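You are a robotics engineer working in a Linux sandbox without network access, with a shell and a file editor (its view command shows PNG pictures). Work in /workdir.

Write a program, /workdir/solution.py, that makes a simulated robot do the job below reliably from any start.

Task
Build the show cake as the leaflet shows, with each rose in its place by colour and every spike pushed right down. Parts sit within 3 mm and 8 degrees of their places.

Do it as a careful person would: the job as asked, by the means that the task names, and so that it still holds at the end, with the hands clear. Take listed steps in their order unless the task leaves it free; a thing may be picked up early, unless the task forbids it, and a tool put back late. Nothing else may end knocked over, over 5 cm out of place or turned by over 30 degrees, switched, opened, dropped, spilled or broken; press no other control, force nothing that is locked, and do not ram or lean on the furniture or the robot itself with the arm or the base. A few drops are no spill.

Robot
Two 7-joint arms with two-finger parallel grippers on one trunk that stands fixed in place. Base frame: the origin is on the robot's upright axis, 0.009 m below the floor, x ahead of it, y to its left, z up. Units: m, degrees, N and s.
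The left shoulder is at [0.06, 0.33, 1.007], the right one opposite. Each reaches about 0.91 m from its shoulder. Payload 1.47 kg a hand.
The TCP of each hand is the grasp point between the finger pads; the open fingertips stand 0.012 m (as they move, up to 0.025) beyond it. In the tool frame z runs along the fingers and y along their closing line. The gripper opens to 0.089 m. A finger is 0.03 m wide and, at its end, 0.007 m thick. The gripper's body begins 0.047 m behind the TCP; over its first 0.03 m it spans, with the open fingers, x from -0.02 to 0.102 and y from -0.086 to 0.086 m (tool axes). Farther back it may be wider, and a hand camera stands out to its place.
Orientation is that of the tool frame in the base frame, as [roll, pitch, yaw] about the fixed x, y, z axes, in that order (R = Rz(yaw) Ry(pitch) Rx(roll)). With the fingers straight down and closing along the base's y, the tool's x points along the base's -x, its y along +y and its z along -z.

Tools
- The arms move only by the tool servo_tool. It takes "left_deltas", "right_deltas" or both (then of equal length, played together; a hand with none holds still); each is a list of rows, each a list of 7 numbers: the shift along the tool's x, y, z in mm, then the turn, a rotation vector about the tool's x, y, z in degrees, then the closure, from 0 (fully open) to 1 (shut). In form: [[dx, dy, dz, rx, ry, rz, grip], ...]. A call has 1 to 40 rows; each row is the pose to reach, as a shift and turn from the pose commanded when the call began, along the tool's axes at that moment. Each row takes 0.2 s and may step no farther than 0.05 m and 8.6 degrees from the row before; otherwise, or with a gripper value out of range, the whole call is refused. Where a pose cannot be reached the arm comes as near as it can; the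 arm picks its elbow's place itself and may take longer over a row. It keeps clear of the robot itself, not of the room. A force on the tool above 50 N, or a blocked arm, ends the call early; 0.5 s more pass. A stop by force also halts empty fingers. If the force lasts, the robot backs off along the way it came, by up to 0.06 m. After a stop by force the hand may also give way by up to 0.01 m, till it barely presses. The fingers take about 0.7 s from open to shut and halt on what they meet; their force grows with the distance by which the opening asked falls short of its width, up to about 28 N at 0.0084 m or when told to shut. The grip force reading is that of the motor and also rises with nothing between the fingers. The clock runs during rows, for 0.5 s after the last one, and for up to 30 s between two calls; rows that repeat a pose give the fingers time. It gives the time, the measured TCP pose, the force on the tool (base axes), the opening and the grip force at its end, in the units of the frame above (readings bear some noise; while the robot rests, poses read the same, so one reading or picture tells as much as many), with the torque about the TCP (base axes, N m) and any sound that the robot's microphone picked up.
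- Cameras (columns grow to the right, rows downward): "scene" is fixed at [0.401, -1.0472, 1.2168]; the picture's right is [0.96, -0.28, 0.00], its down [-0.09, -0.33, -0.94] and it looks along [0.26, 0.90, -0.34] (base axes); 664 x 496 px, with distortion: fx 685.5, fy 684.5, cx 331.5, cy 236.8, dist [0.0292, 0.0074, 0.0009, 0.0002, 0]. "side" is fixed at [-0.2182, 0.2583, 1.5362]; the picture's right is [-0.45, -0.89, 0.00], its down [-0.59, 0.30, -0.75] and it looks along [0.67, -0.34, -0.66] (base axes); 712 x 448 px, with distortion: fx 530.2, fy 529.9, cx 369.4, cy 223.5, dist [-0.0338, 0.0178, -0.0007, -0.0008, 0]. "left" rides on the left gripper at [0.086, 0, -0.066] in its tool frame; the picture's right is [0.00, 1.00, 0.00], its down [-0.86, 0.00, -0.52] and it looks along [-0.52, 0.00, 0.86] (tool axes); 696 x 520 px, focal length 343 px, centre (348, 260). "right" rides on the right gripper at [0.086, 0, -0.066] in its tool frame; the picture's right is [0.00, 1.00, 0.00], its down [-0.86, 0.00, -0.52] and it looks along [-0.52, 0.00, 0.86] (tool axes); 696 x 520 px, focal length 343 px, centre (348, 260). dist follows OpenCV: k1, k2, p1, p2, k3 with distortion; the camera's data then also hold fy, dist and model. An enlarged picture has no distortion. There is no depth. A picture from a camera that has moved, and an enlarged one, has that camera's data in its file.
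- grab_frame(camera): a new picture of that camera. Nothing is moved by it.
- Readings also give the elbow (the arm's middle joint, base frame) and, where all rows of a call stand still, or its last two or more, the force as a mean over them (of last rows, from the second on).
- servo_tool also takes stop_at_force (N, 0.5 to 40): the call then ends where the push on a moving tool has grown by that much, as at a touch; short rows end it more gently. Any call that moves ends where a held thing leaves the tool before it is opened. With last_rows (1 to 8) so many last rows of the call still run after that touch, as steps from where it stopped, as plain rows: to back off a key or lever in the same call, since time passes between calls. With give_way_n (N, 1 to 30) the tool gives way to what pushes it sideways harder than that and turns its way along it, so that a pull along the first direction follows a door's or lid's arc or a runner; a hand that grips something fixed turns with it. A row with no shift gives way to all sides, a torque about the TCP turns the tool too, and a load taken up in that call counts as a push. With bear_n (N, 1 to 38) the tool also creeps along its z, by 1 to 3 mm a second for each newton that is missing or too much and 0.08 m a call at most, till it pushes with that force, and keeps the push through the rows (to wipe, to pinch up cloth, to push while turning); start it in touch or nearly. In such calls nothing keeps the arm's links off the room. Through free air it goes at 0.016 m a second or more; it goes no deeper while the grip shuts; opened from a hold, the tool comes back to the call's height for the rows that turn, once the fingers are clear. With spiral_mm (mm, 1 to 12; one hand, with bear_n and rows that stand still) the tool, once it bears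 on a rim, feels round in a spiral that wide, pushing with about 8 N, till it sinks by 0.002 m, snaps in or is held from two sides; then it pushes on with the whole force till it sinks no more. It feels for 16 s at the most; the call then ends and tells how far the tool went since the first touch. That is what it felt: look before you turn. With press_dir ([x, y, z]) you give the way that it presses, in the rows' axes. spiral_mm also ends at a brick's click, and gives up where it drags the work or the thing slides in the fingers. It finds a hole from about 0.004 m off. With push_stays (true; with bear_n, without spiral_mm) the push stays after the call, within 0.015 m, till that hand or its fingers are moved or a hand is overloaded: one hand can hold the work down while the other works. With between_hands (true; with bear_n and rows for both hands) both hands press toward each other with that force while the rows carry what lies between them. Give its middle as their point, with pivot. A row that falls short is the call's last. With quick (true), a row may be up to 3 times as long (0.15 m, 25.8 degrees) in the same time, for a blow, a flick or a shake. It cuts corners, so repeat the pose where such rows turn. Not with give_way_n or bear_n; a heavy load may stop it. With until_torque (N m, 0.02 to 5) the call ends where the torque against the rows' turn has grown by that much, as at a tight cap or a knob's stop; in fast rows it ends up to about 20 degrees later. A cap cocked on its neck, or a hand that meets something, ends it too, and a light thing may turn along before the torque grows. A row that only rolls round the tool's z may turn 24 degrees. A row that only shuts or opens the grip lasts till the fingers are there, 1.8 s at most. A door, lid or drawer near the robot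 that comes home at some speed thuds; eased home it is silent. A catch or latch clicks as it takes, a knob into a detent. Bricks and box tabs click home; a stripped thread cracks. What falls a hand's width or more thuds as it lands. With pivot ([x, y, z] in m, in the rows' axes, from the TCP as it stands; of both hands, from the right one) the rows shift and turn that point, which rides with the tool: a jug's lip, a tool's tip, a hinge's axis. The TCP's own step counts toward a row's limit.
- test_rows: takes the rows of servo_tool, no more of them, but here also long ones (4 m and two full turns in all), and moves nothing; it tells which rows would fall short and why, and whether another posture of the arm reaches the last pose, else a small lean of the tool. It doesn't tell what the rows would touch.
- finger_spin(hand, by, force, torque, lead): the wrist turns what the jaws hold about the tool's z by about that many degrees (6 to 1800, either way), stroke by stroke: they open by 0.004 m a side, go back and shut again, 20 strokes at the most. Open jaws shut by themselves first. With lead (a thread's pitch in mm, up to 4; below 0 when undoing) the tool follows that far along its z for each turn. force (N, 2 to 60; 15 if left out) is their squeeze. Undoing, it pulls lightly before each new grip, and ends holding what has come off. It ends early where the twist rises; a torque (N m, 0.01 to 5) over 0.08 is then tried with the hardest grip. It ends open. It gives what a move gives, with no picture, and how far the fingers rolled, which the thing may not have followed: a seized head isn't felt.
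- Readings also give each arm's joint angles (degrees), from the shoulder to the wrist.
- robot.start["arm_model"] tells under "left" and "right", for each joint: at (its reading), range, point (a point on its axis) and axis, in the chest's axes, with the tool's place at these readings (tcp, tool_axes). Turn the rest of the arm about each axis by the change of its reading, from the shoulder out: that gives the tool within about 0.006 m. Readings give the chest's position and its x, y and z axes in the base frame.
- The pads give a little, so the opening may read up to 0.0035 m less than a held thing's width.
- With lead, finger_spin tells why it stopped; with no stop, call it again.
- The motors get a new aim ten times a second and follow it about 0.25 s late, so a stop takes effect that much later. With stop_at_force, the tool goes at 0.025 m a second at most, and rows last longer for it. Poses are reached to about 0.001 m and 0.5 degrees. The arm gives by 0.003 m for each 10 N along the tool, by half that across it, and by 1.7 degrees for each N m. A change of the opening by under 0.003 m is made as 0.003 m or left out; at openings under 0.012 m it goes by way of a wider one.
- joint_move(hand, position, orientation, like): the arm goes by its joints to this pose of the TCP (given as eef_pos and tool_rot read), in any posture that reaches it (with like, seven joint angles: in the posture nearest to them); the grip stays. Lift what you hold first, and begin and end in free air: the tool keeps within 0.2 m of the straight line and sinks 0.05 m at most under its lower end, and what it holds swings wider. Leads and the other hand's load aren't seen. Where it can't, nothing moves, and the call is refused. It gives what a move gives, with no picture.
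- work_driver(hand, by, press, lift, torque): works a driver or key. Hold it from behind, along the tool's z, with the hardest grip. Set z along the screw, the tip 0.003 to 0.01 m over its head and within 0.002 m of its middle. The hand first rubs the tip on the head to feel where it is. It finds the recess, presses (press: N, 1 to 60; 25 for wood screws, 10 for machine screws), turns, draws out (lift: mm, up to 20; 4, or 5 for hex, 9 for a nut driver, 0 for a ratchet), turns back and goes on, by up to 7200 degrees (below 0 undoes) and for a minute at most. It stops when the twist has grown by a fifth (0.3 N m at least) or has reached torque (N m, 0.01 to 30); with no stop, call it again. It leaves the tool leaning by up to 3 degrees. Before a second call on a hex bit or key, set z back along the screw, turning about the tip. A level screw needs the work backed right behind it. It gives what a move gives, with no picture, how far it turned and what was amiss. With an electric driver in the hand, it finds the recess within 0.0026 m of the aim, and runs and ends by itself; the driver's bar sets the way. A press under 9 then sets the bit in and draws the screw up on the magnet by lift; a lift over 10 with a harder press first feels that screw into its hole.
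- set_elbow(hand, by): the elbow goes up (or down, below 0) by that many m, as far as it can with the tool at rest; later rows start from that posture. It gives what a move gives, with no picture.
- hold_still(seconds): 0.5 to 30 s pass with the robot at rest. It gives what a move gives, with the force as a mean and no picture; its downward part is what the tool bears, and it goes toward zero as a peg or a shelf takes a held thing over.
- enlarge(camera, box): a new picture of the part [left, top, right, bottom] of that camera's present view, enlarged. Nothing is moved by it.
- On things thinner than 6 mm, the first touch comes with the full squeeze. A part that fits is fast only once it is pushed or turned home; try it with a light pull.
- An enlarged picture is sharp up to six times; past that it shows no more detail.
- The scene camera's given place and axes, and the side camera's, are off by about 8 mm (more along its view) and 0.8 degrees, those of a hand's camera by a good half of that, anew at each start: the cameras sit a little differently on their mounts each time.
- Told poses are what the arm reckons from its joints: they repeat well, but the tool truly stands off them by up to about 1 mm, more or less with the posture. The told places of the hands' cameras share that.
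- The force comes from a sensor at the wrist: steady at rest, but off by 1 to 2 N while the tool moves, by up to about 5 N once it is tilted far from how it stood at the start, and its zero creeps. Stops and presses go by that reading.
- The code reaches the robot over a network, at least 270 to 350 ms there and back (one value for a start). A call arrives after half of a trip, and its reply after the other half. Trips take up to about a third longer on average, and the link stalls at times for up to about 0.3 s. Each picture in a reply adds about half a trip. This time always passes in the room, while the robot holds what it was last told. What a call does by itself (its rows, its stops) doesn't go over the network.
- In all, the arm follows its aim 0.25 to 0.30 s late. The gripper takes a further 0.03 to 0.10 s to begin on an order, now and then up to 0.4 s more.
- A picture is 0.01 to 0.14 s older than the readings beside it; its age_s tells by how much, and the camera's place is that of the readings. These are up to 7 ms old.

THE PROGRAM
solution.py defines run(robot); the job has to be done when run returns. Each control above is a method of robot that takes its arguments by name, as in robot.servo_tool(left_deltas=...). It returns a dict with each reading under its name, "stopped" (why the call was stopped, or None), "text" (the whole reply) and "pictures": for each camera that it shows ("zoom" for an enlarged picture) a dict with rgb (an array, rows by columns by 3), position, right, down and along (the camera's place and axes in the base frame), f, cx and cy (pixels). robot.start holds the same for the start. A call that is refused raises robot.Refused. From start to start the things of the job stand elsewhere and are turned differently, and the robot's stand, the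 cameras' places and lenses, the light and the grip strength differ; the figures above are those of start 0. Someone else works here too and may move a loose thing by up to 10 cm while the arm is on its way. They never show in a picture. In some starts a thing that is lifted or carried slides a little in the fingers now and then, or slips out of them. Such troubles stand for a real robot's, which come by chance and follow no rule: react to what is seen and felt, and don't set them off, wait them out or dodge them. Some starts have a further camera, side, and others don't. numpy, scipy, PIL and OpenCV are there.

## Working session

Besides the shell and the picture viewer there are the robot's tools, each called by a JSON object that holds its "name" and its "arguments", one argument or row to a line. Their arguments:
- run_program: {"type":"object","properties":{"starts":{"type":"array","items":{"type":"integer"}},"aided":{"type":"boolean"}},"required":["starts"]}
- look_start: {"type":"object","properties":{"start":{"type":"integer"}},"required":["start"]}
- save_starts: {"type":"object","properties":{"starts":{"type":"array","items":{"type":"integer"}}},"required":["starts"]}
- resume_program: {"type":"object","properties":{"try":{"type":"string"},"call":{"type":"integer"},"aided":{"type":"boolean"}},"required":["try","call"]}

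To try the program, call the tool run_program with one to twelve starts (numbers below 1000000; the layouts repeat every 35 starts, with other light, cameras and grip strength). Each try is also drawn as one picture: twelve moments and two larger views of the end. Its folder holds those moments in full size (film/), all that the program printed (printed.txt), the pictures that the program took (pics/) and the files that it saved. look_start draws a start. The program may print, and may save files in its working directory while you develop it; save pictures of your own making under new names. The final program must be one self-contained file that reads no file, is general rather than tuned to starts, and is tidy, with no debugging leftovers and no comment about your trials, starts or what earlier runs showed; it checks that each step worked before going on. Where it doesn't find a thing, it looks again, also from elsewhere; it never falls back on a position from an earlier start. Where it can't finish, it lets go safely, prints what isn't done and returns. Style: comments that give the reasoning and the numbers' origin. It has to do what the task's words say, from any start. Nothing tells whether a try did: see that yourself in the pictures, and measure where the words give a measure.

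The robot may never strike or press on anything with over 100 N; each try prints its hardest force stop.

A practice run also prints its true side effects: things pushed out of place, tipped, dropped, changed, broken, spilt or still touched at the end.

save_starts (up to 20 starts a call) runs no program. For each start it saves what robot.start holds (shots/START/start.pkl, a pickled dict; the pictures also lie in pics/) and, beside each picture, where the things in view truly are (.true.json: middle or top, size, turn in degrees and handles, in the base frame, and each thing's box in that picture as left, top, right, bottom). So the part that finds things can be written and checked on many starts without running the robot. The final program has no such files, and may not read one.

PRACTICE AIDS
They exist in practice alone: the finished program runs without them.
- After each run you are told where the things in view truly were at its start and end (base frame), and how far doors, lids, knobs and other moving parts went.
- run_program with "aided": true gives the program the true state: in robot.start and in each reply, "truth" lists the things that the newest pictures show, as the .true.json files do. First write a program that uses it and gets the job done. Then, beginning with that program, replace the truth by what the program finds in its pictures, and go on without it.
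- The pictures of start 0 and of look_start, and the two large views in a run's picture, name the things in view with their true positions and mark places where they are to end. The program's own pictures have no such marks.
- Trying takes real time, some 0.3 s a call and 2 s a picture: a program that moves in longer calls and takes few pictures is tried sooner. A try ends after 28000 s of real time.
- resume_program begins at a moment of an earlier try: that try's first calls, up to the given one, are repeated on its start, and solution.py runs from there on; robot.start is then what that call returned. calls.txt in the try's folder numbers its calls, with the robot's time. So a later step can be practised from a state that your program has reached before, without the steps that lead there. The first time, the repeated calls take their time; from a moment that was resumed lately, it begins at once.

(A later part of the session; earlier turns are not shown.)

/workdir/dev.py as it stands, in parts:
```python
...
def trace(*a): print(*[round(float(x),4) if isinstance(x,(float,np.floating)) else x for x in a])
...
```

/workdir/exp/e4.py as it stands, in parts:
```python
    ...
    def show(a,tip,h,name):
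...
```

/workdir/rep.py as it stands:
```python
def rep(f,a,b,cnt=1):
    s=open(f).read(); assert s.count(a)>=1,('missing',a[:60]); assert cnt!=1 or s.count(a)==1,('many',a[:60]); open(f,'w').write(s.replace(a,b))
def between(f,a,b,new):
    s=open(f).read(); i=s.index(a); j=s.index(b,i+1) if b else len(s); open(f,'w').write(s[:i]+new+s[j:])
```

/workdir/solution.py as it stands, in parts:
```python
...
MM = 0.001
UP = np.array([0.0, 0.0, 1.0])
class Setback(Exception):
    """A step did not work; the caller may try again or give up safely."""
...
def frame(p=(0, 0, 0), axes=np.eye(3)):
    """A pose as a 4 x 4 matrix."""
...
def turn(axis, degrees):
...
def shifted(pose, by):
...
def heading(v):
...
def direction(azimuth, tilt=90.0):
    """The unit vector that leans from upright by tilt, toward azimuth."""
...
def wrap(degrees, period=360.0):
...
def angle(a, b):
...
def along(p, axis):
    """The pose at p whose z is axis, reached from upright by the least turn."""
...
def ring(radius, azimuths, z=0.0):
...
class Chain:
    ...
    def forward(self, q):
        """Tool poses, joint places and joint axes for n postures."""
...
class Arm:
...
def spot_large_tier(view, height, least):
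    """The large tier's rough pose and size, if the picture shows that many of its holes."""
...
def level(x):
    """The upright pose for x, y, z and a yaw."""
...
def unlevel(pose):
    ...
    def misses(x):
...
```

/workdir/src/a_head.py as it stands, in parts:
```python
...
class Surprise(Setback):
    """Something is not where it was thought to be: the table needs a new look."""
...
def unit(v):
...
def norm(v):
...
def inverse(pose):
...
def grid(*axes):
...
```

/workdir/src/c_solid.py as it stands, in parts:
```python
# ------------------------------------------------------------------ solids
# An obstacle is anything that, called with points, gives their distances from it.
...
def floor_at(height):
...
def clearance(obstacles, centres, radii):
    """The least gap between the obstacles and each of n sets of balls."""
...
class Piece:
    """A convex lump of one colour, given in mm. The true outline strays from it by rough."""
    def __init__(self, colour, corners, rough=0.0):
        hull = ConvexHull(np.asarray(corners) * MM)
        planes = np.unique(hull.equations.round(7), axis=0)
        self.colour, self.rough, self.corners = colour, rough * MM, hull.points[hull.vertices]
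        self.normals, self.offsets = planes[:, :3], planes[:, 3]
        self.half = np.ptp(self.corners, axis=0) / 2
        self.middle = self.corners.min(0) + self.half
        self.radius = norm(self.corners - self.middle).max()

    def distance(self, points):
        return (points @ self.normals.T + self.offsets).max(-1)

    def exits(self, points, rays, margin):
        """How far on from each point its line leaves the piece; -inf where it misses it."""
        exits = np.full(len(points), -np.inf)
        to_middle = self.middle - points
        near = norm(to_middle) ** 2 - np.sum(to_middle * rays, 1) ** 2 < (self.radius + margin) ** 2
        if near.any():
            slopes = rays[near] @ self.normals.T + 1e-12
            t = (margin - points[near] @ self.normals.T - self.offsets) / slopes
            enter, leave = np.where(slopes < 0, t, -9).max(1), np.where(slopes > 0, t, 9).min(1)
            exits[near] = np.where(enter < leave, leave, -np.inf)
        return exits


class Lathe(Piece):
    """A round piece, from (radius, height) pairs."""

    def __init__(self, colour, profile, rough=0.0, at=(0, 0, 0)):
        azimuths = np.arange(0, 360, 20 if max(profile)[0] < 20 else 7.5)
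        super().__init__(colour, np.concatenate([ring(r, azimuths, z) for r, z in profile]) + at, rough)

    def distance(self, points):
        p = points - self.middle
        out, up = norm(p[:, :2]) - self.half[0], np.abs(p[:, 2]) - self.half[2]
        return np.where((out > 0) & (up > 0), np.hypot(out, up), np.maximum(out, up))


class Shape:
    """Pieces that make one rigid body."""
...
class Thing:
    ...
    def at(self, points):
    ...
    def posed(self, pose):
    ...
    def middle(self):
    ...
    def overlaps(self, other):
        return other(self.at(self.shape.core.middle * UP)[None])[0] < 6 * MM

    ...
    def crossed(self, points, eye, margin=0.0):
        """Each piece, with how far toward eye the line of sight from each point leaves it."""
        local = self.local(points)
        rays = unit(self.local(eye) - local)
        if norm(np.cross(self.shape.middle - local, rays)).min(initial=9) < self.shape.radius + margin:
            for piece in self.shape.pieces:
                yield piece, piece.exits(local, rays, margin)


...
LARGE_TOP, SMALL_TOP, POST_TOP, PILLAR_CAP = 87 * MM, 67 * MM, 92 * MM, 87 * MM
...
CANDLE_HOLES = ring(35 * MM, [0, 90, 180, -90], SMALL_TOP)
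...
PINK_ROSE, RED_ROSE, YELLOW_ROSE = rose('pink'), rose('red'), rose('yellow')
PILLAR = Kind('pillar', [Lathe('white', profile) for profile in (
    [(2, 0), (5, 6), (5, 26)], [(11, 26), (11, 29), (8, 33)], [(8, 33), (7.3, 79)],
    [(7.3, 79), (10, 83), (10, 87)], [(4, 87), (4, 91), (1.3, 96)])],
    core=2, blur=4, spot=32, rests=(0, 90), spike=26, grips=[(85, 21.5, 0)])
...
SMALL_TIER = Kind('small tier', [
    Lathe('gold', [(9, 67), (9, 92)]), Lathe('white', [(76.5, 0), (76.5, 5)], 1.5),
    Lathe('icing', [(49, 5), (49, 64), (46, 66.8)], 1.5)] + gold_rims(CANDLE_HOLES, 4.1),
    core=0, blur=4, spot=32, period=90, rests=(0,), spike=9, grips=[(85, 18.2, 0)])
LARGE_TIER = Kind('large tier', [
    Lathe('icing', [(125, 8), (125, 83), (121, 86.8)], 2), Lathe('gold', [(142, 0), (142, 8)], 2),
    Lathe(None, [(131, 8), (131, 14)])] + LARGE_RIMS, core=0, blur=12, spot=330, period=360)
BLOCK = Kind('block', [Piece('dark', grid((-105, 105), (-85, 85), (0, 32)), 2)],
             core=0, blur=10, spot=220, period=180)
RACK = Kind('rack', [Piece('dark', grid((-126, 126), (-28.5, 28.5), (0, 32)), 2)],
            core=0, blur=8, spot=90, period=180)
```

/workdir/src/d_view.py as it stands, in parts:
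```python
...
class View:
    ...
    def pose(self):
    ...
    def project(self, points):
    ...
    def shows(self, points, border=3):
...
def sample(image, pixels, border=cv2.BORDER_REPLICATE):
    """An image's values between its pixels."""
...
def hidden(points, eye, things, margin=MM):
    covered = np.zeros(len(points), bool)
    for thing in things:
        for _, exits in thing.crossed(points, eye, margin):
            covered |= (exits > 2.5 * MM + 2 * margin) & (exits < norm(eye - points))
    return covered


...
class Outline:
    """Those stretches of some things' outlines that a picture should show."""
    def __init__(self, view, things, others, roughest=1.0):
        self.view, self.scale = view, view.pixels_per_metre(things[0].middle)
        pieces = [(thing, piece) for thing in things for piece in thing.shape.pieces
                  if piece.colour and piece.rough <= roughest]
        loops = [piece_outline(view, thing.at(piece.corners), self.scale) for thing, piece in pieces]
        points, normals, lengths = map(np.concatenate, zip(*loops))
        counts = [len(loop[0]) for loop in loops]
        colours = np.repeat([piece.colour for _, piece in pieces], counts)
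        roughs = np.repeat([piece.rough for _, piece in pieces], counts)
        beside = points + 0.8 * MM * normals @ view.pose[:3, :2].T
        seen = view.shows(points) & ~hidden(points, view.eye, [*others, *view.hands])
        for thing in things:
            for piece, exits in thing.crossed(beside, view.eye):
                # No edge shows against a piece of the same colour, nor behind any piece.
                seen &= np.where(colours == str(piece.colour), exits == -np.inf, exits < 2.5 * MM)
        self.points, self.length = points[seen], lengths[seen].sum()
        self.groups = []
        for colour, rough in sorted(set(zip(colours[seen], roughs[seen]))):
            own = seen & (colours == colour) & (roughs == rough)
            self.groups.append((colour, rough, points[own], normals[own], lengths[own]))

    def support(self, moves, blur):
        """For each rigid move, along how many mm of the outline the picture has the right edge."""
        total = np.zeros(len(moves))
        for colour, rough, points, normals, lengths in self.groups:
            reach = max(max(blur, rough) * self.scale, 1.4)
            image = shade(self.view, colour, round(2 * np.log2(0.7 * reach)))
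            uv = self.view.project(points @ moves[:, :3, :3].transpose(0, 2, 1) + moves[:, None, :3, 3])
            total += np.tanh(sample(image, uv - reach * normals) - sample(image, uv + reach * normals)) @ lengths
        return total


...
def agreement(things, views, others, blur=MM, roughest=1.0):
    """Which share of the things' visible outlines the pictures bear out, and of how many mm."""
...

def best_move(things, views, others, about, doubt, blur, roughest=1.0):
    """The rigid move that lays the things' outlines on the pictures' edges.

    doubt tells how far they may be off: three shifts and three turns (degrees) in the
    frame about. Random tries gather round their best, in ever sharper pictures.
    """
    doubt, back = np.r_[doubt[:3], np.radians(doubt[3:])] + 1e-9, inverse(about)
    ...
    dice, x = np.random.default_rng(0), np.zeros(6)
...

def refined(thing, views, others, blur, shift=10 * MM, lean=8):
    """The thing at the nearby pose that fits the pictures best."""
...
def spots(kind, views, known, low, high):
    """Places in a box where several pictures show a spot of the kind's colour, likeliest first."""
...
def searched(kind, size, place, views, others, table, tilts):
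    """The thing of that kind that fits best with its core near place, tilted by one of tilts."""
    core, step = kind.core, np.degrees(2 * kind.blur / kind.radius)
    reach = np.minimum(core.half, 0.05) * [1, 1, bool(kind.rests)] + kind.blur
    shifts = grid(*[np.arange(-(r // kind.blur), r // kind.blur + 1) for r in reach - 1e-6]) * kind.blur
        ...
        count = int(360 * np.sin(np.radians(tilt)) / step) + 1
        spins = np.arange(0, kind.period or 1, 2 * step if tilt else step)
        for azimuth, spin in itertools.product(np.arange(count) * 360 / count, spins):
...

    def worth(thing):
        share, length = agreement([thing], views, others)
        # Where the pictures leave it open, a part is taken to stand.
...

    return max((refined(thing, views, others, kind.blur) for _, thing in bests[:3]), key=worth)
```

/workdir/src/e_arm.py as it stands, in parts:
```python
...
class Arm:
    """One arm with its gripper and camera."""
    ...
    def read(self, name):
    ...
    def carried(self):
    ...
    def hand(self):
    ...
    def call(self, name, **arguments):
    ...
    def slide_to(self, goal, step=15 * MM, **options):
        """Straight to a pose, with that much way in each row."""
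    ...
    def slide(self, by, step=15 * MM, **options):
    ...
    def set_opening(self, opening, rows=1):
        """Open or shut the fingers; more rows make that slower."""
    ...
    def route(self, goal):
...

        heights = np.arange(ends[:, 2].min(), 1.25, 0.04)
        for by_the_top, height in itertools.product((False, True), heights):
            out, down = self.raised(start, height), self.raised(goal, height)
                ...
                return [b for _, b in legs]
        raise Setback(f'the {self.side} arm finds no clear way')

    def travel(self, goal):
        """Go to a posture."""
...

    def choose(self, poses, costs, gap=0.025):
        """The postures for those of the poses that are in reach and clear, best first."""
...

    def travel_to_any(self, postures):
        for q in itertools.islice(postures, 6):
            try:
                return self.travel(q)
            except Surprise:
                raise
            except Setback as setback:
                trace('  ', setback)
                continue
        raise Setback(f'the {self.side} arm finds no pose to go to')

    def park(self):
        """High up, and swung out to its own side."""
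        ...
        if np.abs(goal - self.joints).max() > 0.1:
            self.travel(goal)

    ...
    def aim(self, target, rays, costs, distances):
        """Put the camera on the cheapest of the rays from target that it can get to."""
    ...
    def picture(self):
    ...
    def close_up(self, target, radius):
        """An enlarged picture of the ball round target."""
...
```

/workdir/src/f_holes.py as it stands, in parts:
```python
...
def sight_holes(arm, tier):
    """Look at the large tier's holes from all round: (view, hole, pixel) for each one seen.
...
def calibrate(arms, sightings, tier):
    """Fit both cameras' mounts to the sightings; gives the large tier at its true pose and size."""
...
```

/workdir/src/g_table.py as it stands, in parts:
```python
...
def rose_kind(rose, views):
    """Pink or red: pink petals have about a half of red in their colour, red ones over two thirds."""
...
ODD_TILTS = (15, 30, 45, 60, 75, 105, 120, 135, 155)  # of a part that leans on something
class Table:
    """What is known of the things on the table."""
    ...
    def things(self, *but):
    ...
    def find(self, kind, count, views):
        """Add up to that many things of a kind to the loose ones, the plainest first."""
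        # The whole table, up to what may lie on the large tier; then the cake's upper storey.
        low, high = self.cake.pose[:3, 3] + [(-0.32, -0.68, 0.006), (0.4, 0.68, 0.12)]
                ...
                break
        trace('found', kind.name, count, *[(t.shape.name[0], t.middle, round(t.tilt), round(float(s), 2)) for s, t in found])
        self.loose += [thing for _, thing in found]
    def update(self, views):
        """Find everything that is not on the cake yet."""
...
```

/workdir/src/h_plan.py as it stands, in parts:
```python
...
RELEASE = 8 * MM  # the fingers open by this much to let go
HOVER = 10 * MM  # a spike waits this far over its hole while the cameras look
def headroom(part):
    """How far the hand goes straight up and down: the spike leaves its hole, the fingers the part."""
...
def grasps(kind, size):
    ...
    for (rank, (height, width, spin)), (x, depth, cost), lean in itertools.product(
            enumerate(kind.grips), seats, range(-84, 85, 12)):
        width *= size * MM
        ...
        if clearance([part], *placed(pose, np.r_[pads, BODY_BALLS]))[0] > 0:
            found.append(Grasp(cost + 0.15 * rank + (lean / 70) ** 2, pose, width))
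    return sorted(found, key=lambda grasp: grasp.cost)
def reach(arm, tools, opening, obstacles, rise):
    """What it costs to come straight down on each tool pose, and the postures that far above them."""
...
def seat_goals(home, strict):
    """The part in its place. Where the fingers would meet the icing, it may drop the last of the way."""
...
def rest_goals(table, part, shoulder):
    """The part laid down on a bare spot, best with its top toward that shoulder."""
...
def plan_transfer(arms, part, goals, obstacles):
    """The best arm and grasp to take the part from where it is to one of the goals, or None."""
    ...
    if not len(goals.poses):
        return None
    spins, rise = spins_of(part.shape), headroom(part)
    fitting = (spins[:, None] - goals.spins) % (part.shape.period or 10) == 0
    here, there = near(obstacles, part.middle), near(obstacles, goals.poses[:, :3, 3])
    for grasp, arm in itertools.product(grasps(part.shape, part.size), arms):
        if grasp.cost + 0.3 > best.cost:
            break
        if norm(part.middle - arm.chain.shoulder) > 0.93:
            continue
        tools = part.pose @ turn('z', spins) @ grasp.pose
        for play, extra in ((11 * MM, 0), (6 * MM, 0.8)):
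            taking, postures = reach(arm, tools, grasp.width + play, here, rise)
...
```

```bash
cd /workdir && python3 - <<'E'
from rep import *
f='src/c_solid.py'
between(f,"        exits = np.full(len(points), -np.inf)","class Lathe",'''        slopes = rays @ self.normals.T + 1e-12
        t = (margin - points @ self.normals.T - self.offsets) / slopes
        enter, leave = np.where(slopes < 0, t, -9).max(1), np.where(slopes > 0, t, 9).min(1)
        return np.where(enter < leave, leave, -np.inf)


''')
rep(f,'''        self.radius = norm(self.corners - self.middle).max()


class Thing''','''        self.radius = norm(self.corners - self.middle).max()
        self.bounds = np.array([(*piece.middle, piece.radius) for piece in pieces])


class Thing''')
between(f,'''        """Each piece, with how far''',"# ------",'''        """For each piece on some lines of sight: which, and how far from their points they leave it."""
        local, eye, bounds = self.local(points), self.local(eye), self.shape.bounds
        rays, to_middles = unit(eye - local), bounds[:, :3] - eye
        near = norm(to_middles) ** 2 - (rays @ to_middles.T) ** 2 < (bounds[:, 3] + margin) ** 2
        for i in np.flatnonzero(near.any(0)):
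            lines, piece = np.flatnonzero(near[:, i]), self.shape.pieces[i]
            yield piece, lines, piece.exits(local[lines], rays[lines], margin)


''')
f='src/d_view.py'
rep(f,'''        for _, exits in thing.crossed(points, eye, margin):
            covered |= (exits > 2.5 * MM + 2 * margin) & (exits < norm(eye - points))''','''        for _, lines, exits in thing.crossed(points, eye, margin):
            covered[lines] |= (exits > 2.5 * MM + 2 * margin) & (exits < norm(eye - points[lines]))''')
rep(f,'''            for piece, exits in thing.crossed(beside, view.eye):
                # No edge shows against a piece of the same colour, nor behind any piece.
                seen &= np.where(colours == str(piece.colour), exits == -np.inf, exits < 2.5 * MM)''','''            for piece, lines, exits in thing.crossed(beside, view.eye):
                # No edge shows against a piece of the same colour, nor behind any piece.
                seen[lines] &= exits < np.where(colours[lines] == str(piece.colour), -9, 2.5 * MM)''')
rep(f,'''            uv = self.view.project(points @ moves[:, :3, :3].transpose(0, 2, 1) + moves[:, None, :3, 3])
            total += np.tanh(sample(image, uv - reach * normals) - sample(image, uv + reach * normals)) @ lengths
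''','''            x, y, z = to_camera @ np.float32(np.r_[points.T, np.ones((1, len(points)))])
            u, v = x / z * self.view.f, y / z * self.view.f
            inside, outside = (cv2.remap(image, u + du, v + dv, cv2.INTER_LINEAR, borderMode=cv2.BORDER_REPLICATE)
                               for du, dv in np.float32([(self.view.centre + k * normals).T for k in (-reach, reach)]))
            total += np.tanh(inside - outside) @ np.float32(lengths)
''')
rep(f,"        total = np.zeros(len(moves))\n","        total = np.zeros(len(moves))\n        to_camera = np.float32(inverse(self.view.pose) @ moves)[:, :3].transpose(1, 0, 2).copy()\n")
rep(f,'''        spins = np.arange(0, kind.period or 1, 2 * step if tilt else step)''','''        lies_flat = tilt in kind.rests[1:] or not kind.period
        spins = [0] if lies_flat else np.arange(0, kind.period, 45 if tilt else step)''')
rep(f,"core, step = kind.core, np.degrees(2 * kind.blur / kind.radius)","core, step = kind.core, max(np.degrees(2 * kind.blur / kind.radius), 12)")
f='src/g_table.py'
between(f,"        # The whole table, up to","        trace('found'",'''        # From the likely to the rare: standing on the table, lying there, on the cake, askew.
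        anywhere = self.cake.pose[:3, 3] + [(-0.32, -0.68, 0.006), (0.4, 0.68, 0.09)]
        standing, upstairs = anywhere.copy(), self.cake.pose[:3, 3] + [(-0.13, -0.13, 0.085), (0.13, 0.13, 0.3)]
        standing[:, 2] = self.height + kind.core.middle[2] + np.array([0, 0.02 * bool(kind.rests)])
        rounds = [(standing, (0,))] * 2
        if kind.rests:
            rounds += [(anywhere, kind.rests), (upstairs, kind.rests), (anywhere, ODD_TILTS), (upstairs, ODD_TILTS)]
        if kind in (RED_ROSE, YELLOW_ROSE):
            rounds[:2] = [(anywhere - [0 * UP, 0.035 * UP], kind.rests)]
        found = []
        for box, tilts in rounds:
            plain = [thing for share, thing in found if share > 0.5]
            known = plain + [thing for thing in self.things()
                             if thing.shape not in ((LARGE_TIER, SMALL_TIER) if box is upstairs else
                                                    (BLOCK, RACK) if kind.rests else ())]
            if len(found if tilts is ODD_TILTS else plain) == count:
                break
            for spot in itertools.islice(spots(kind, views, known, *box), count - len(plain) + 2):
                near = [view for view in views if view.shows(spot, 10)
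                        and not hidden(spot[None], view.eye, view.hands)[0]]
                near = sorted(near, key=lambda view: norm(view.eye - spot))[:5]
                if len(near) < 2:
                    continue
                thing = searched(kind, self.cake.size, spot, near, self.things(), self.height, tilts)
                share, length = agreement([thing], near, self.things())
                trace('   spot', kind.name, spot, thing.middle, round(thing.tilt), round(share, 2), round(length))
                if share > 0.33 and length > 100 and not any(map(thing.overlaps, self.things() + self.phantoms)):
                    if kind is RED_ROSE:
                        thing.shape = rose_kind(thing, near)
                    found.append((share, thing))
            found.sort(key=lambda pair: -pair[0])
            found = [pair for i, pair in enumerate(found)
                     if not any(pair[1].overlaps(better) for _, better in found[:i])][:count]
''')
rep('src/c_solid.py',"[None])[0] < 6 * MM","[None])[0] < 2.5 * MM")
E
export OMP_NUM_THREADS=1 OPENBLAS_NUM_THREADS=1; timeout 400 python3 -u t.py 1 9 11 > /tmp/o1 2>&1 & timeout 400 python3 -u t.py 6 18 19 > /tmp/o2 2>&1; wait; cat /tmp/o1 /tmp/o2
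```

```text
1 t 33 block err [array([ -1.78,   0.32,  -0.  , 178.86])] missing ['heart', 'small tier']
    pin6 r 1.2 b12 lean5 | red14 l 0.6 b0 lean14 | yel7 r 0.6 b0 lean7 | red8 r 1.1 b12 lean3 | pin8 r 1.2 b12 lean3 | pil0 l 0.0 b0 lean0 | pil1 l 0.0 b0 lean1 | pil1 l 0.0 b0 lean1 | pil2 l 0.0 b0 lean2 | hea25 l 0.5 b12 lean13 | can2 r 0.1 b12 lean10 | can2 r 0.5 b12 lean9 | can3 r 0.3 b24 lean22 | can2 r 0.1 b12 lean10 14
9 t 9 block err [array([ -0.86,  -0.07,  -0.  , 179.4 ])] missing []
    pin59 l 1.3 b0 lean59 | red2 r 0.5 b0 lean2 | yel57 r 1.4 b12 lean45 | red162 NONE>NONE | pin6 r 0.6 b0 lean6 | pil0 l 0.1 b0 lean0 | pil0 l 0.0 b0 lean0 | pil0 l 0.0 b0 lean0 | pil0 l 0.0 b0 lean0 | sma0 l 0.1 b0 lean0 | hea2 l 0.0 b0 lean2 | can0 r 0.0 b0 lean0 | can1 r 0.1 b12 lean10 | can1 r 0.1 b12 lean10 | can1 r 0.0 b0 lean1 5
11 t 37 block err [array([ -0.88,  -1.06,  -0.  , 180.06])] missing ['heart', 'small tier']
    pin62 r 1.7 b12 lean50 | red2 r 0.8 b0 lean2 | yel4 r 0.6 b0 lean4 | red132 NONE>r 3.2 b84 lean48 | pin3 r 0.6 b0 lean3 | pil1 l 0.2 b0 lean1 | pil0 l 0.1 b12 lean11 | pil1 l 0.0 b0 lean1 | pil2 l 0.0 b0 lean2 | hea43 l 1.9 b24 lean19 | can1 r 0.0 b0 lean1 | can2 r 0.1 b12 lean9 | can1 r 0.1 b12 lean10 | can2 r 0.0 b0 lean2 11
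6 t 19 block err [array([  3.65,  -1.21,  -0.  , 179.21])] missing []
    pin11 r 0.6 b0 lean11 | red9 r 0.5 b0 lean9 | yel14 r 0.6 b0 lean14 | red8 r 0.5 b0 lean8 | pin8 r 0.6 b0 lean8 | pil1 l 0.2 b0 lean1 | pil2 l 0.0 b0 lean2 | pil2 l 0.0 b0 lean2 | pil3 l 0.0 b0 lean3 | sma1 l 0.1 b0 lean1 | hea2 l 0.0 b0 lean2 | can3 r 0.0 b0 lean3 | can1 r 0.0 b0 lean1 | can0 r 0.0 b0 lean0 | can0 r 0.1 b12 lean11 6
18 t 9 block err [array([ -2.07,  -2.59,  -0.  , 180.62])] missing []
    pin3 r 0.6 b0 lean3 | red1 r 0.9 b0 lean1 | yel4 r 0.6 b0 lean4 | red4 r 0.6 b0 lean4 | pin2 r 0.7 b0 lean2 | pil0 l 0.0 b0 lean0 | pil1 l 0.0 b0 lean1 | pil0 l 0.1 b12 lean12 | pil1 l 0.0 b0 lean1 | sma2 l 0.1 b0 lean2 | hea1 l 0.0 b0 lean1 | can1 r 0.0 b0 lean1 | can3 r 0.0 b0 lean3 | can6 r 0.2 b0 lean6 | can6 r 0.1 b12 lean17 8
19 t 36 block err [array([ -0.51,   0.42,  -0.  , 179.96])] missing ['red rose', 'small tier', 'yellow rose']
    pin2 r 0.6 b0 lean2 | red58 l 1.8 b24 lean34 | yel5 NONE>NONE | pin3 r 0.7 b0 lean3 | pil0 l 0.2 b12 lean11 | pil0 l 0.1 b12 lean12 | pil0 l 0.0 b0 lean0 | pil0 l 0.0 b0 lean0 | hea3 l 0.3 b0 lean3 | can2 r 0.0 b0 lean2 | can1 r 0.0 b0 lean1 | can3 r 0.0 b0 lean3 | can3 r 0.0 b0 lean3 5
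```

```bash
cd /workdir && python3 - <<'E'
from rep import *
rep('src/c_solid.py',"core=0, blur=4, spot=32, period=90","core=2, blur=4, spot=120, period=90")
rep('src/d_view.py',"np.minimum(core.half, 0.05)","np.minimum(core.half, 6 * kind.blur)")
rep('src/h_plan.py',"range(-84, 85, 12)","range(-144, 145, 12)")
rep('src/h_plan.py',"(lean / 70) ** 2, pose","min((lean / 70) ** 2, 1.5), pose")
rep('src/h_plan.py','''        if norm(part.middle - arm.chain.shoulder) > 0.93:
            continue
''','''        if norm(part.middle - arm.chain.shoulder) > 0.95 or (goals.poses @ grasp.pose)[:, 2, 2].min() > 0:
            continue
''')
between('src/e_arm.py',"    def travel_to_any","    def park",'''    def travel_to_any(self, postures):
        """Go to the first of the postures that has a clear way to it, and tell which."""
        for i, q in enumerate(itertools.islice(postures, 8)):
            route = self.route(q)
            if route is not None:
                for stop in route:
                    self.swing_to(stop)
                return i
        raise Setback(f'the {self.side} arm finds no clear way')

''')
between('src/e_arm.py',"        raise Setback(f'the {self.side} arm finds no clear way')\n\n    def travel(","    def choose",'''        return None

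    def swing_to(self, q):
        pose = self.chain.forward(q)[0][0]
        angles = Rotation.from_matrix(pose[:3, :3]).as_euler('xyz', degrees=True)
        reply = self.call('joint_move', hand=self.side, position=pose[:3, 3].tolist(),
                          orientation=angles.tolist(), like=np.degrees(q).tolist())
        if reply['stopped']:
            raise Surprise(f'the {self.side} arm was stopped: {reply["stopped"]}')

''')
rep('src/e_arm.py',"self.travel(goal)","self.travel_to_any([goal])")
rep('src/e_arm.py',"        heights = np.arange(ends[:, 2].min(), 1.25, 0.04)\n","        heights = np.arange(ends[:, 2].min(), max(1.25, ends[:, 2].max() + 0.01), 0.03)\n")
E
cat > src/i_job.py <<'E'
# --------------------------------------------------------------------- job

TOUCH = 4  # N: over the force sensor's noise, under the 7 N that dent the cake


def straightened(part):
    """The part upright if it is nearly so, or else with its x axis level if it is round."""
    kind, axis = part.shape, part.pose[:3, 2]
    if np.radians(part.tilt) * kind.radius < 5 * MM:
        core = kind.core.middle * UP
        return part.posed(level(np.r_[part.at(core) - part.size * core, heading(part.pose[:3, 0])]))
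    if kind.period:
        return part
    return part.posed(level(np.r_[part.pose[:3, 3], heading(axis) + 90]) @ turn('x', part.tilt))


def fault(part, home):
    """What is wrong with a part that should be at home, by about half the task's tolerance."""
    core, period = part.shape.core.middle * UP, part.shape.period
    off = part.at(core) - home.at(core)
    if off[2] > 1.3 * MM + part.shape.core.rough / 2:
        return f'stands {off[2] / MM:.1f} mm proud'
    if norm(off[:2]) > 2.6 * MM or part.tilt > 6:
        return 'stands askew'
    if period and abs(wrap(heading(part.pose[:3, 0]) - heading(home.pose[:3, 0]), period)) > 5:
        return 'is turned'
    return None


def face(arm, sights, blockers, taken, tilt):
    """Bring the camera to where it sees those points, and from another side than the views taken."""
    target = sights.mean(0)
    ways = grid(np.arange(0, 360, 15), (20, 35, 50, 62, 72))
    rays = np.array([direction(*way) for way in ways])
    costs = ((ways[:, 1] - tilt) / 25) ** 2
    costs += [6 * hidden(sights, target + 0.3 * ray, blockers, 2 * MM).mean() for ray in rays]
    for view in taken:
        costs += 3 * (rays @ unit(view.eye - target)) ** 4
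    reachable = np.flatnonzero(norm(target + 0.3 * rays - arm.chain.shoulder) < 0.85)
    best = reachable[np.argsort(costs[reachable])[:50]]
    arm.aim(target, rays[best], costs[best], (0.22, 0.29, 0.38))


class Job:
    def __init__(self, robot):
        self.table, readings = Table(), dict(robot.start)
        self.arms = [Arm(robot, side, readings, self.table.obstacles) for side in ('left', 'right')]
        self.left, self.right = self.arms
        self.left.other, self.right.other = self.right, self.left
        self.surveys = 0
        self.misses = collections.Counter()  # how often a part did not end right, by place

    # Finding things.

    def find_large_tier(self):
        top = 0.82  # a cake on a table of the usual height; calibration finds the true one
        for x, y in itertools.product((0.52, 0.63, 0.4), (-0.08, 0.1, -0.28, 0.3)):
            arm = self.left if y > 0.15 else self.right
            arm.other.park()
            arm.aim(np.array([x, y, top]), [direction(180, tilt) for tilt in (10, 30)], [0, 1], (0.36, 0.45))
            tier = spot_large_tier(arm.picture(), top)
            if tier:
                return tier
        raise Setback('the large tier is nowhere to be seen')

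    def get_bearings(self):
        """Step 1: the large tier stands ready. Its holes calibrate both hand cameras."""
        tier = self.find_large_tier()
        # The parts are at most 0.12 m high; behind the tier stands the leaflet.
        behind = Piece(None, grid((110, 600), (-900, 900), (0, 310)))
        self.table.unseen = [floor_at(tier.pose[2, 3] + 0.125), Thing(Shape([behind]), frame(tier.pose[:3, 3]))]
        sightings = []
        for arm in (self.right, self.left):
            arm.other.park()
            sightings += sight_holes(arm, tier)
        self.table.cake = calibrate(self.arms, sightings, tier)

    def survey(self):
        """Look over the whole table, each time from other sides."""
        # Where to look, from the large tier (m), and from which azimuth and tilt.
        stations = {
            self.left: [(0.03, 0.03, 100, 20), (0.15, 0.22, 150, 20), (0.13, 0.42, 190, 30), (0.03, 0.35, 110, 25),
                        (-0.1, 0.4, 180, 10), (0.03, 0.33, 200, 30), (-0.12, 0.2, 180, 5)],
            self.right: [(0.05, 0, 250, 15), (0.2, -0.22, 190, 30), (-0.15, -0.22, 180, 5), (-0.03, -0.35, 130, 25),
                         (-0.15, -0.46, 200, 10), (0.2, -0.4, 170, 30), (-0.03, -0.35, 270, 25), (0.06, -0.48, 100, 10)]}
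        views = []
        for arm in self.arms:
            arm.other.park()
            for x, y, azimuth, tilt in stations[arm]:
                target = self.table.cake.pose[:3, 3] + (x, y, 0.03)
                ray = direction(azimuth + 70 * self.surveys, tilt)
                rays = [unit(ray + k * unit(arm.chain.shoulder - target)) for k in (0, 0.3, 0.8, 2)]
                try:
                    arm.aim(target, rays, range(len(rays)), (0.42, 0.5))
                except Setback:
                    continue
                views.append(arm.picture())
        self.surveys += 1
        trace_dump('survey', views=views, cake=self.table.cake, seated=list(self.table.seated.values()), places=[p.name for p in self.table.seated])
        self.table.update(views)
        trace_fit('survey', views, self.table.things(), self.table.things())

    def inspect(self, part):
        """Measure a loose part from near, just before it is taken."""
        table, kind = self.table, part.shape
        arm = min(self.arms, key=lambda arm: norm(arm.chain.shoulder - part.middle))
        arm.other.park()
        others, views = table.things(part), []
        for enough in (None, 0.55, 0.45, 0.38):
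            face(arm, part.at(kind.corners[::9]), others, views, 45)
            views.append(arm.close_up(part.middle, kind.radius + 0.025))
            if not enough:
                continue
            fits = [refined(part, views, others, kind.blur),
                    searched(kind, part.size, part.at(kind.core.middle * UP), views, others, table.height, kind.rests)]
            seen = max(fits, key=lambda fit: worth(fit, views, others))
            share = agreement([seen], views, others)[0]
            trace_fit('inspect', views, [seen], others, (seen.middle - part.middle) / MM, part.tilt, seen.tilt)
            if share > enough:
                part.pose = straightened(seen).pose
                if kind in (PINK_ROSE, RED_ROSE):
                    part.shape = rose_kind(seen, views)
                return
            if share < 0.3:
                break
        table.loose.remove(part)
        table.phantoms.append(part)
        raise Surprise(f'the {kind.name} is not where it was seen')

    def anchored(self, view, place, part):
        """Shift the view's camera so that the cake is just where it is thought to be.

        The arms' readings are off by a millimetre or so, more than a hole allows. After this
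        shift a part is measured against the cake itself, whichever hand's camera looks.
        """
        whole = [self.table.cake, *self.table.seated.values()]
        anchors = [thing for thing in whole if thing.shape is (PILLAR if place is TIER_PLACE else place.tier)]
        if part.foot < self.table.mouth(place)[2]:  # its own hole is filled
            anchors += [thing for thing in whole if thing.shape is place.kind]
        others = [part, *self.table.things(*anchors)]
        about = frame(self.table.mouth(place), view.pose[:3, :3])
        view.shift = -best_move(anchors, [view], others, about, [4 * MM, 4 * MM, 0, 0, 0, 0], 3 * MM, 0)[:3, 3]
        share, length = agreement(anchors, [view], others, 0.7 * MM, 0)
        trace('   anchor', view.arm.side, view.shift / MM, share, round(length))
        return share > 0.5 and length > 14

    def watch(self, arm, place, part, sights, radius):
        """Two anchored pictures of a part at its place, from well apart, by either hand."""
        views, clear, lost = [], [], 0
        blockers = [part, arm.hand(), *self.table.things()]
        middle = (part.middle + sights.mean(0)) / 2
        for eyes, move in [(arm, False), (arm.other, False)] + [(arm.other, True)] * 4:
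            if move:
                face(eyes, sights, blockers, views, 58)
            else:
                outlook = eyes.outlook()
                if (not outlook.shows(middle, 40) or norm(outlook.eye - middle) > 0.42
                        or hidden(sights, outlook.eye, [eyes.hand(), *blockers]).mean() > 0.3
                        or any(angle(outlook.eye - middle, view.eye - middle) < 40 for view in clear)):
                    continue
            views.append(eyes.close_up(middle, radius))
            if self.anchored(views[-1], place, part):
                clear.append(views[-1])
            else:
                trace_fit('lost', views[-1:], [self.table.tier(place), part], self.table.things())
                lost += move
            if len(clear) == 2:
                return clear
            if lost == 2:
                break
        raise Surprise('the cake is not where it was seen')

    # Moving things.

    def pick(self, plan, part):
        arm, rise = plan.arm, headroom(part)
        arm.other.park()
        arm.set_opening(plan.opening)
        arm.travel_to_any([plan.posture])
        # A last look: it may have been moved while the hand was on its way.
        views, others = [arm.close_up(part.middle, part.shape.radius + 0.015)], self.table.things(part)
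        move = best_move([part], views, others, frame(part.middle), [3 * MM, 3 * MM, 0, 0, 0, 0], 3 * MM)
        part.pose = move @ part.pose
        share, length = agreement([part], views, others)
        trace_fit('last', views, [part], others, move[:3, 3] / MM)
        if share < 0.3 and length > 20 or norm(move[:3, 3]) > 6 * MM:
            raise Surprise(f'the {part.shape.name} has been moved')
        tool = move @ plan.tool
        try:
            stopped = (arm.slide_to(shifted(tool, 0.8 * rise * UP), 5 * MM, stop_at_force=TOUCH)['stopped']
                       or arm.slide_to(tool, 3 * MM, stop_at_force=TOUCH)['stopped'])
            if stopped:
                if arm.pose[2, 3] > tool[2, 3] + 3 * MM:
                    raise Surprise(f'the fingers met something over the {part.shape.name}')
                arm.slide(MM * UP)
            arm.set_opening(0, rows=4)
            if not 0.6 * plan.grasp.width < arm.opening < plan.grasp.width + 5 * MM:
                arm.set_opening(plan.opening)
                raise Surprise(f'the fingers missed the {part.shape.name}')
            self.table.loose.remove(part)
            arm.held, arm.held_width = part.posed(inverse(arm.pose) @ part.pose), arm.opening
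        finally:
            arm.slide((tool[2, 3] + rise - arm.pose[2, 3]) * UP, 6 * MM)

    def carry(self, arm, goals):
        """Bring what the arm holds over the best of the goals, and tell which."""
        tools = goals.poses @ inverse(arm.held.pose)
        if not len(tools):
            raise Setback('there is no room on the table')
        obstacles = near(self.table.obstacles(), tools[:, :3, 3])
        costs, postures = reach(arm, tools, arm.opening + RELEASE, obstacles, headroom(arm.held))
        costs += goals.costs + 0.1 * np.abs(postures - arm.joints).max(1)
        order = [i for i in np.argsort(costs) if costs[i] < np.inf]
        arm.other.park()
        return goals.poses[order[arm.travel_to_any(postures[order])]]

    def let_go(self, arm):
        part, arm.held = arm.carried, None
        arm.set_opening(max(arm.opening + RELEASE, 14 * MM), rows=3)
        arm.slide(headroom(part) * UP, 6 * MM)
        return part

    def lay_down(self, arm, goals):
        goal = self.carry(arm, goals) @ inverse(arm.held.pose)
        arm.slide_to(goal, 2 * MM, stop_at_force=TOUCH)
        self.table.loose.append(self.let_go(arm))

    def line_up(self, arm, place):
        """See how the part sits in the fingers. Gives the tool pose that puts its tip on its hole."""
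        part, kind, mouth = arm.carried, place.kind, self.table.mouth(place)
        if place is TIER_PLACE:
            sights = np.r_[part.at(CANDLE_HOLES), self.table.cake.at(ring(0.04, range(0, 360, 90), LARGE_TOP + 0.02))]
        else:
            sights = np.r_[mouth + ring(5 * MM, range(0, 360, 60)), part.at(ring(4 * MM, range(0, 360, 60), -MM))]
        views = self.watch(arm, place, part, sights, 1.1 * kind.radius + 0.015)
        # Flat pads let it shift between them and turn about their closing line, but little else.
        jaws, axis = arm.pose[:3, 1], part.pose[:3, 2]
        across = unit(np.cross(jaws, axis))
        grip = part.at(kind.grips[0][0] * MM * UP)
        about = frame(grip, np.c_[across, jaws, np.cross(across, jaws)])
        part.pose = about @ inverse(frame(grip, np.c_[across, np.cross(axis, across), axis])) @ part.pose
        doubt, others = [8 * MM, 3 * MM, 8 * MM, 0.5, 10, 4 * bool(kind.period)], self.table.things()
        fits = [part.posed(best_move([part], views, others, about, doubt, blur) @ part.pose)
                for blur in (2 * MM, 4 * MM, 8 * MM)]
        seen = max(fits, key=lambda fit: worth(fit, views, others))
        trace_fit('held', views, [seen], others, (seen.pose - arm.carried.pose)[:3, 3] / MM, seen.tilt)
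        if agreement([seen], views, others)[0] < 0.35:
            raise Setback(f'the {kind.name} cannot be made out in the fingers')
        arm.held.pose = inverse(arm.pose) @ seen.pose
        yaw = heading((inverse(along(mouth, seen.pose[:3, 2])) @ seen.pose)[:3, 0])
        if kind.period:
            yaw -= wrap(yaw - heading(self.table.cake.pose[:3, 0]), kind.period)
        return level(np.r_[mouth, yaw]) @ inverse(arm.held.pose)

    def insert(self, arm, place, goals):
        """Push the held part's spike down its hole and let go."""
        home = self.table.home(place)
        spike, goal = home.size * place.kind.spike, None
        for _ in range(6):
            if goal is None:
                goal = self.carry(arm, goals)
                short = goal[2, 3] - home.pose[2, 3]
                tool = shifted(goal, (spike - short) * UP) @ inverse(arm.held.pose)
            arm.slide_to(shifted(tool, HOVER * UP), 4 * MM, stop_at_force=TOUCH)
            before, tool = tool, self.line_up(arm, place)
            if norm((tool - before)[:3, 3]) > 5 * MM or angle(tool[:3, 2], before[:3, 2]) > 8:
                goal = None  # it sits much otherwise than planned: the fingers' room needs a new check
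                continue
            # The joints have some slack: two short steps take it up in the way of the push.
            for height in (5 * MM, 2.5 * MM):
                arm.slide_to(shifted(tool, height * UP), 2 * MM, stop_at_force=TOUCH)
            trace('   above', (arm.pose - tool)[:3, 3] / MM)
            full = spike - short if short > MM else spike + MM
            push = min(TOUCH * 1.7 ** self.misses[place], 20)  # firmer if it has stuck before
            arm.slide_to(shifted(tool, -full * UP), MM, stop_at_force=push)
            depth = tool[2, 3] - arm.pose[2, 3]
            trace('   depth', depth / MM, 'of', full / MM, (arm.pose - tool)[:2, 3] / MM, arm.read('ft_force'))
            if depth > 6 * MM:  # deep enough to stand by itself
                return self.let_go(arm)
        raise Setback(f'{place.name} does not go in')

    def check(self, arm, place):
        """Look whether the part ended at its place. If not, it counts as loose again."""
        home, others = self.table.home(place), self.table.things()
        sights = home.at(place.kind.corners[:, 2].max() * UP + ring(0.012, range(0, 360, 60), 2 * MM))
        views = self.watch(arm, place, home, sights, max(0.075, 2 * place.kind.radius) * 1.1)
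        seen = refined(home, views, others, 3 * MM, lean=3 if place.kind.radius > 0.03 else 0.5)
        trace_fit('check', views, [seen], others, (seen.middle - home.middle) / MM, seen.tilt, unlevel(inverse(home.pose) @ seen.pose)[3])
        if agreement([seen], views, others)[0] < 0.33:
            raise Surprise(f'{place.name} is not in its place')
        if fault(seen, home):
            self.misses[place] += 1
            self.table.loose.append(seen)
            raise Setback(f'{place.name} {fault(seen, home)}')
        self.table.seated[place] = straightened(seen) if place is TIER_PLACE else home

    def add_a_part(self, places):
        """Fill one of the open places of a step, or at least bring a part nearer to that."""
        table = self.table
        parts = [part for part in table.loose if part.shape in {place.kind for place in places}]
        if not parts:
            table.phantoms.clear()
            raise Surprise(f'the part for {places[0].name} is nowhere to be seen')

        def awkwardness(part):
            on_cake = norm((part.middle - table.cake.middle)[:2]) < 0.13
            room = clearance(table.things(part), part.at(part.shape.core.middle * UP)[None], 0)
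            return part.tilt / 1000 - min(room, 0.035) - on_cake + 0.01 * norm(part.middle - table.cake.middle)

        for part in sorted(parts, key=awkwardness):
            self.inspect(part)
            # The hole that it stands in, if any; else the farthest, which near parts would hide.
            suited = [place for place in places if place.kind is part.shape]
            suited.sort(key=lambda place: (not part.overlaps(table.home(place)), -norm(table.mouth(place))))
            for place in suited:
                for strict in (True, False)[not self.misses[place]:]:
                    goals = seat_goals(table.home(place), strict)
                    plan = plan_transfer(self.arms, part, goals, table.obstacles(part))
                    trace_plan(place.name, plan, part)
                    if plan:
                        self.pick(plan, part)
                        self.insert(plan.arm, place, goals)
                        return self.check(plan.arm, place)
            # No one grasp will do, as for a rose on its head: lay it down better first.
            builder = min(self.arms, key=lambda arm: norm(arm.chain.shoulder - table.cake.middle))
            goals = rest_goals(table, part, builder.chain.shoulder)
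            plan = suited and plan_transfer(self.arms, part, goals, table.obstacles(part))
            trace_plan('relay', plan, part)
            if plan:
                self.pick(plan, part)
                return self.lay_down(plan.arm, goals)
        raise Surprise(f'no hand can take the part for {places[0].name}')

    def empty_hands(self):
        for arm in self.arms:
            if arm.held:
                self.lay_down(arm, rest_goals(self.table, arm.carried, arm.chain.shoulder))

    def build(self):
        """Work through the steps. After a setback, go on from whatever the cameras then show."""
        stale, failures = True, 0
        for step in STEPS:
            while places := [place for place in step if place not in self.table.seated]:
                if failures > 10:
                    return
                try:
                    self.empty_hands()
                    if not self.table.cake:
                        self.get_bearings()
                    if stale:
                        self.survey()
                        stale = False
                    self.add_a_part(places)
                except Setback as setback:
                    print(f'Setback: {setback}.')
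                    trace('SETBACK', setback)
                    stale |= isinstance(setback, Surprise)
                failures = 0 if any(place in self.table.seated for place in places) else failures + 1


def run(robot):
    job = Job(robot)
    job.build()
    for tidy in (job.empty_hands, job.left.park, job.right.park):
        try:
            tidy()
        except Setback as setback:
            print(f'Setback: {setback}.')
    undone = [place.name for place in PLACES if place not in job.table.seated]
    print('Not done: ' + ', '.join(undone) if undone else 'The cake is built.')
E
python3 - <<'E'
from rep import *
f='src/d_view.py'
between(f,"\n    def worth(thing):","\n\n\n",'''    return max((refined(thing, views, others, kind.blur) for _, thing in bests[:3]),
               key=lambda thing: worth(thing, views, others))''')
rep(f,"def best_move(",'''def worth(thing, views, others):
    """To choose among fits. Where the pictures leave it open, a part is taken to stand."""
    share, length = agreement([thing], views, others)
    return (share - 0.3 + 0.03 * (thing.tilt < 12)) * length


def best_move(''')
E
cat > exp/dbg.py <<'E'


import pickle, time
np.set_printoptions(precision=3,suppress=True,linewidth=250)
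LOG=None;COUNT=[0];T0=time.time()
def fmt(x):
    if isinstance(x,(float,np.floating)): return '%.2f'%x
    if isinstance(x,np.ndarray): return '['+' '.join(('%.3f' if abs(x).max()<1.3 and len(x)==3 and x[2]>.65 and x[0]>.15 else '%.1f')%v for v in x.ravel())+']'
    if isinstance(x,tuple): return '('+' '.join(map(fmt,x))+')'
    return str(x)
def trace(*a):
    global LOG
    if LOG is None: LOG=open('log.txt','w')
    print(*map(fmt,a),file=LOG,flush=True)
def trace_call(arm,name,args,reply):
    COUNT[0]+=1
    if name in('enlarge','grab_frame'): return
    trace('      #%d'%COUNT[0],'t%d/%d'%(arm.readings['time'],time.time()-T0),arm.side[0],name[:5],arm.pose[:3,3],'lean%d'%angle(arm.pose[:3,2],-UP),'w%.1f'%(arm.opening/MM),arm.read('ft_force'),('STOP '+reply['stopped'][:70]) if reply['stopped'] else '')
def trace_plan(name,p,part):
    if not p: return trace('plan',name,'NONE',part.middle,part.tilt)
    g=inverse(p.grasp.pose)
    trace('plan',name,p.arm.side,part.middle,'tilt%d'%part.tilt,'cost',p.cost,'beta%d'%np.degrees(np.arctan2(g[0,2],-g[2,2])),'lean%d'%angle(p.tool[:3,2],-UP),'open',p.opening/MM)
def plain(x):
    if isinstance(x,View):
        return ('VIEW',dict(rgb=cv2.imencode('.png',x.rgb,[cv2.IMWRITE_PNG_COMPRESSION,1])[1],f=x.f,centre=x.centre,told=x.told,pose=x.pose,lens=x.lens,icing=x.arm.icing,side=x.arm.side,hands=[(round(2*abs(h.shape.pieces[0].corners[:,1]).min()/MM),h.pose) for h in x.hands]))
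    if isinstance(x,Thing): return ('THING',x.shape.name if isinstance(x.shape,Kind) else [p.corners for p in x.shape.pieces],x.pose,x.size)
    if isinstance(x,dict):return {k:plain(v) for k,v in x.items()}
    if isinstance(x,(list,tuple)):return [plain(v) for v in x]
    return x
def trace_dump(name,**k): pickle.dump(plain(k),open('d%03d_%s.pkl'%(COUNT[0],name),'wb'))
def overlay(v,things,others=()):
    im=np.ascontiguousarray(v.rgb[...,::-1])
    for t in things:
        if not isinstance(t.shape,Kind):
            for p in t.shape.pieces: cv2.polylines(im,[cv2.convexHull(np.clip(v.project(t.at(p.corners)),-9e3,9e3).astype(np.int32))],1,(255,0,0))
            continue
        for p in v.project(Outline(v,[t],[x for x in others if x is not t]).points): cv2.circle(im,tuple(map(int,(p*16).round())),14 if v.lens=='wide' else 28,(0,255,0),-1,cv2.LINE_AA,4)
    return im
def trace_fit(name,views,things,others,*more):
    if name!='survey':
        trace(name,'@%d'%COUNT[0],things[-1].shape.name,*[(lambda a:'%s:%.2f/%d'%(v.arm.side[0],*a))(agreement(things[:1],[v],[o for o in others if o is not things[0]])) for v in views],*more)
        trace_dump(name,views=views,things=things,others=others)
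    for i,v in enumerate(views): cv2.imwrite('o%03d_%s%d.jpg'%(COUNT[0],name,i),overlay(v,things,others))
E
cat > build.sh <<'E'
cat src/[a-z]_*.py exp/dbg.py > solution.py; python3 -c "import ast;ast.parse(open('solution.py').read())"; git add -A >/dev/null; git -c user.name=me -c user.email=a@b commit -qm "${1:-build}"; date
E
sh build.sh
```

```text
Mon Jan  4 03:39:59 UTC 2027build.sh: line 1: git: command not found
build.sh: line 1: git: command not found
```

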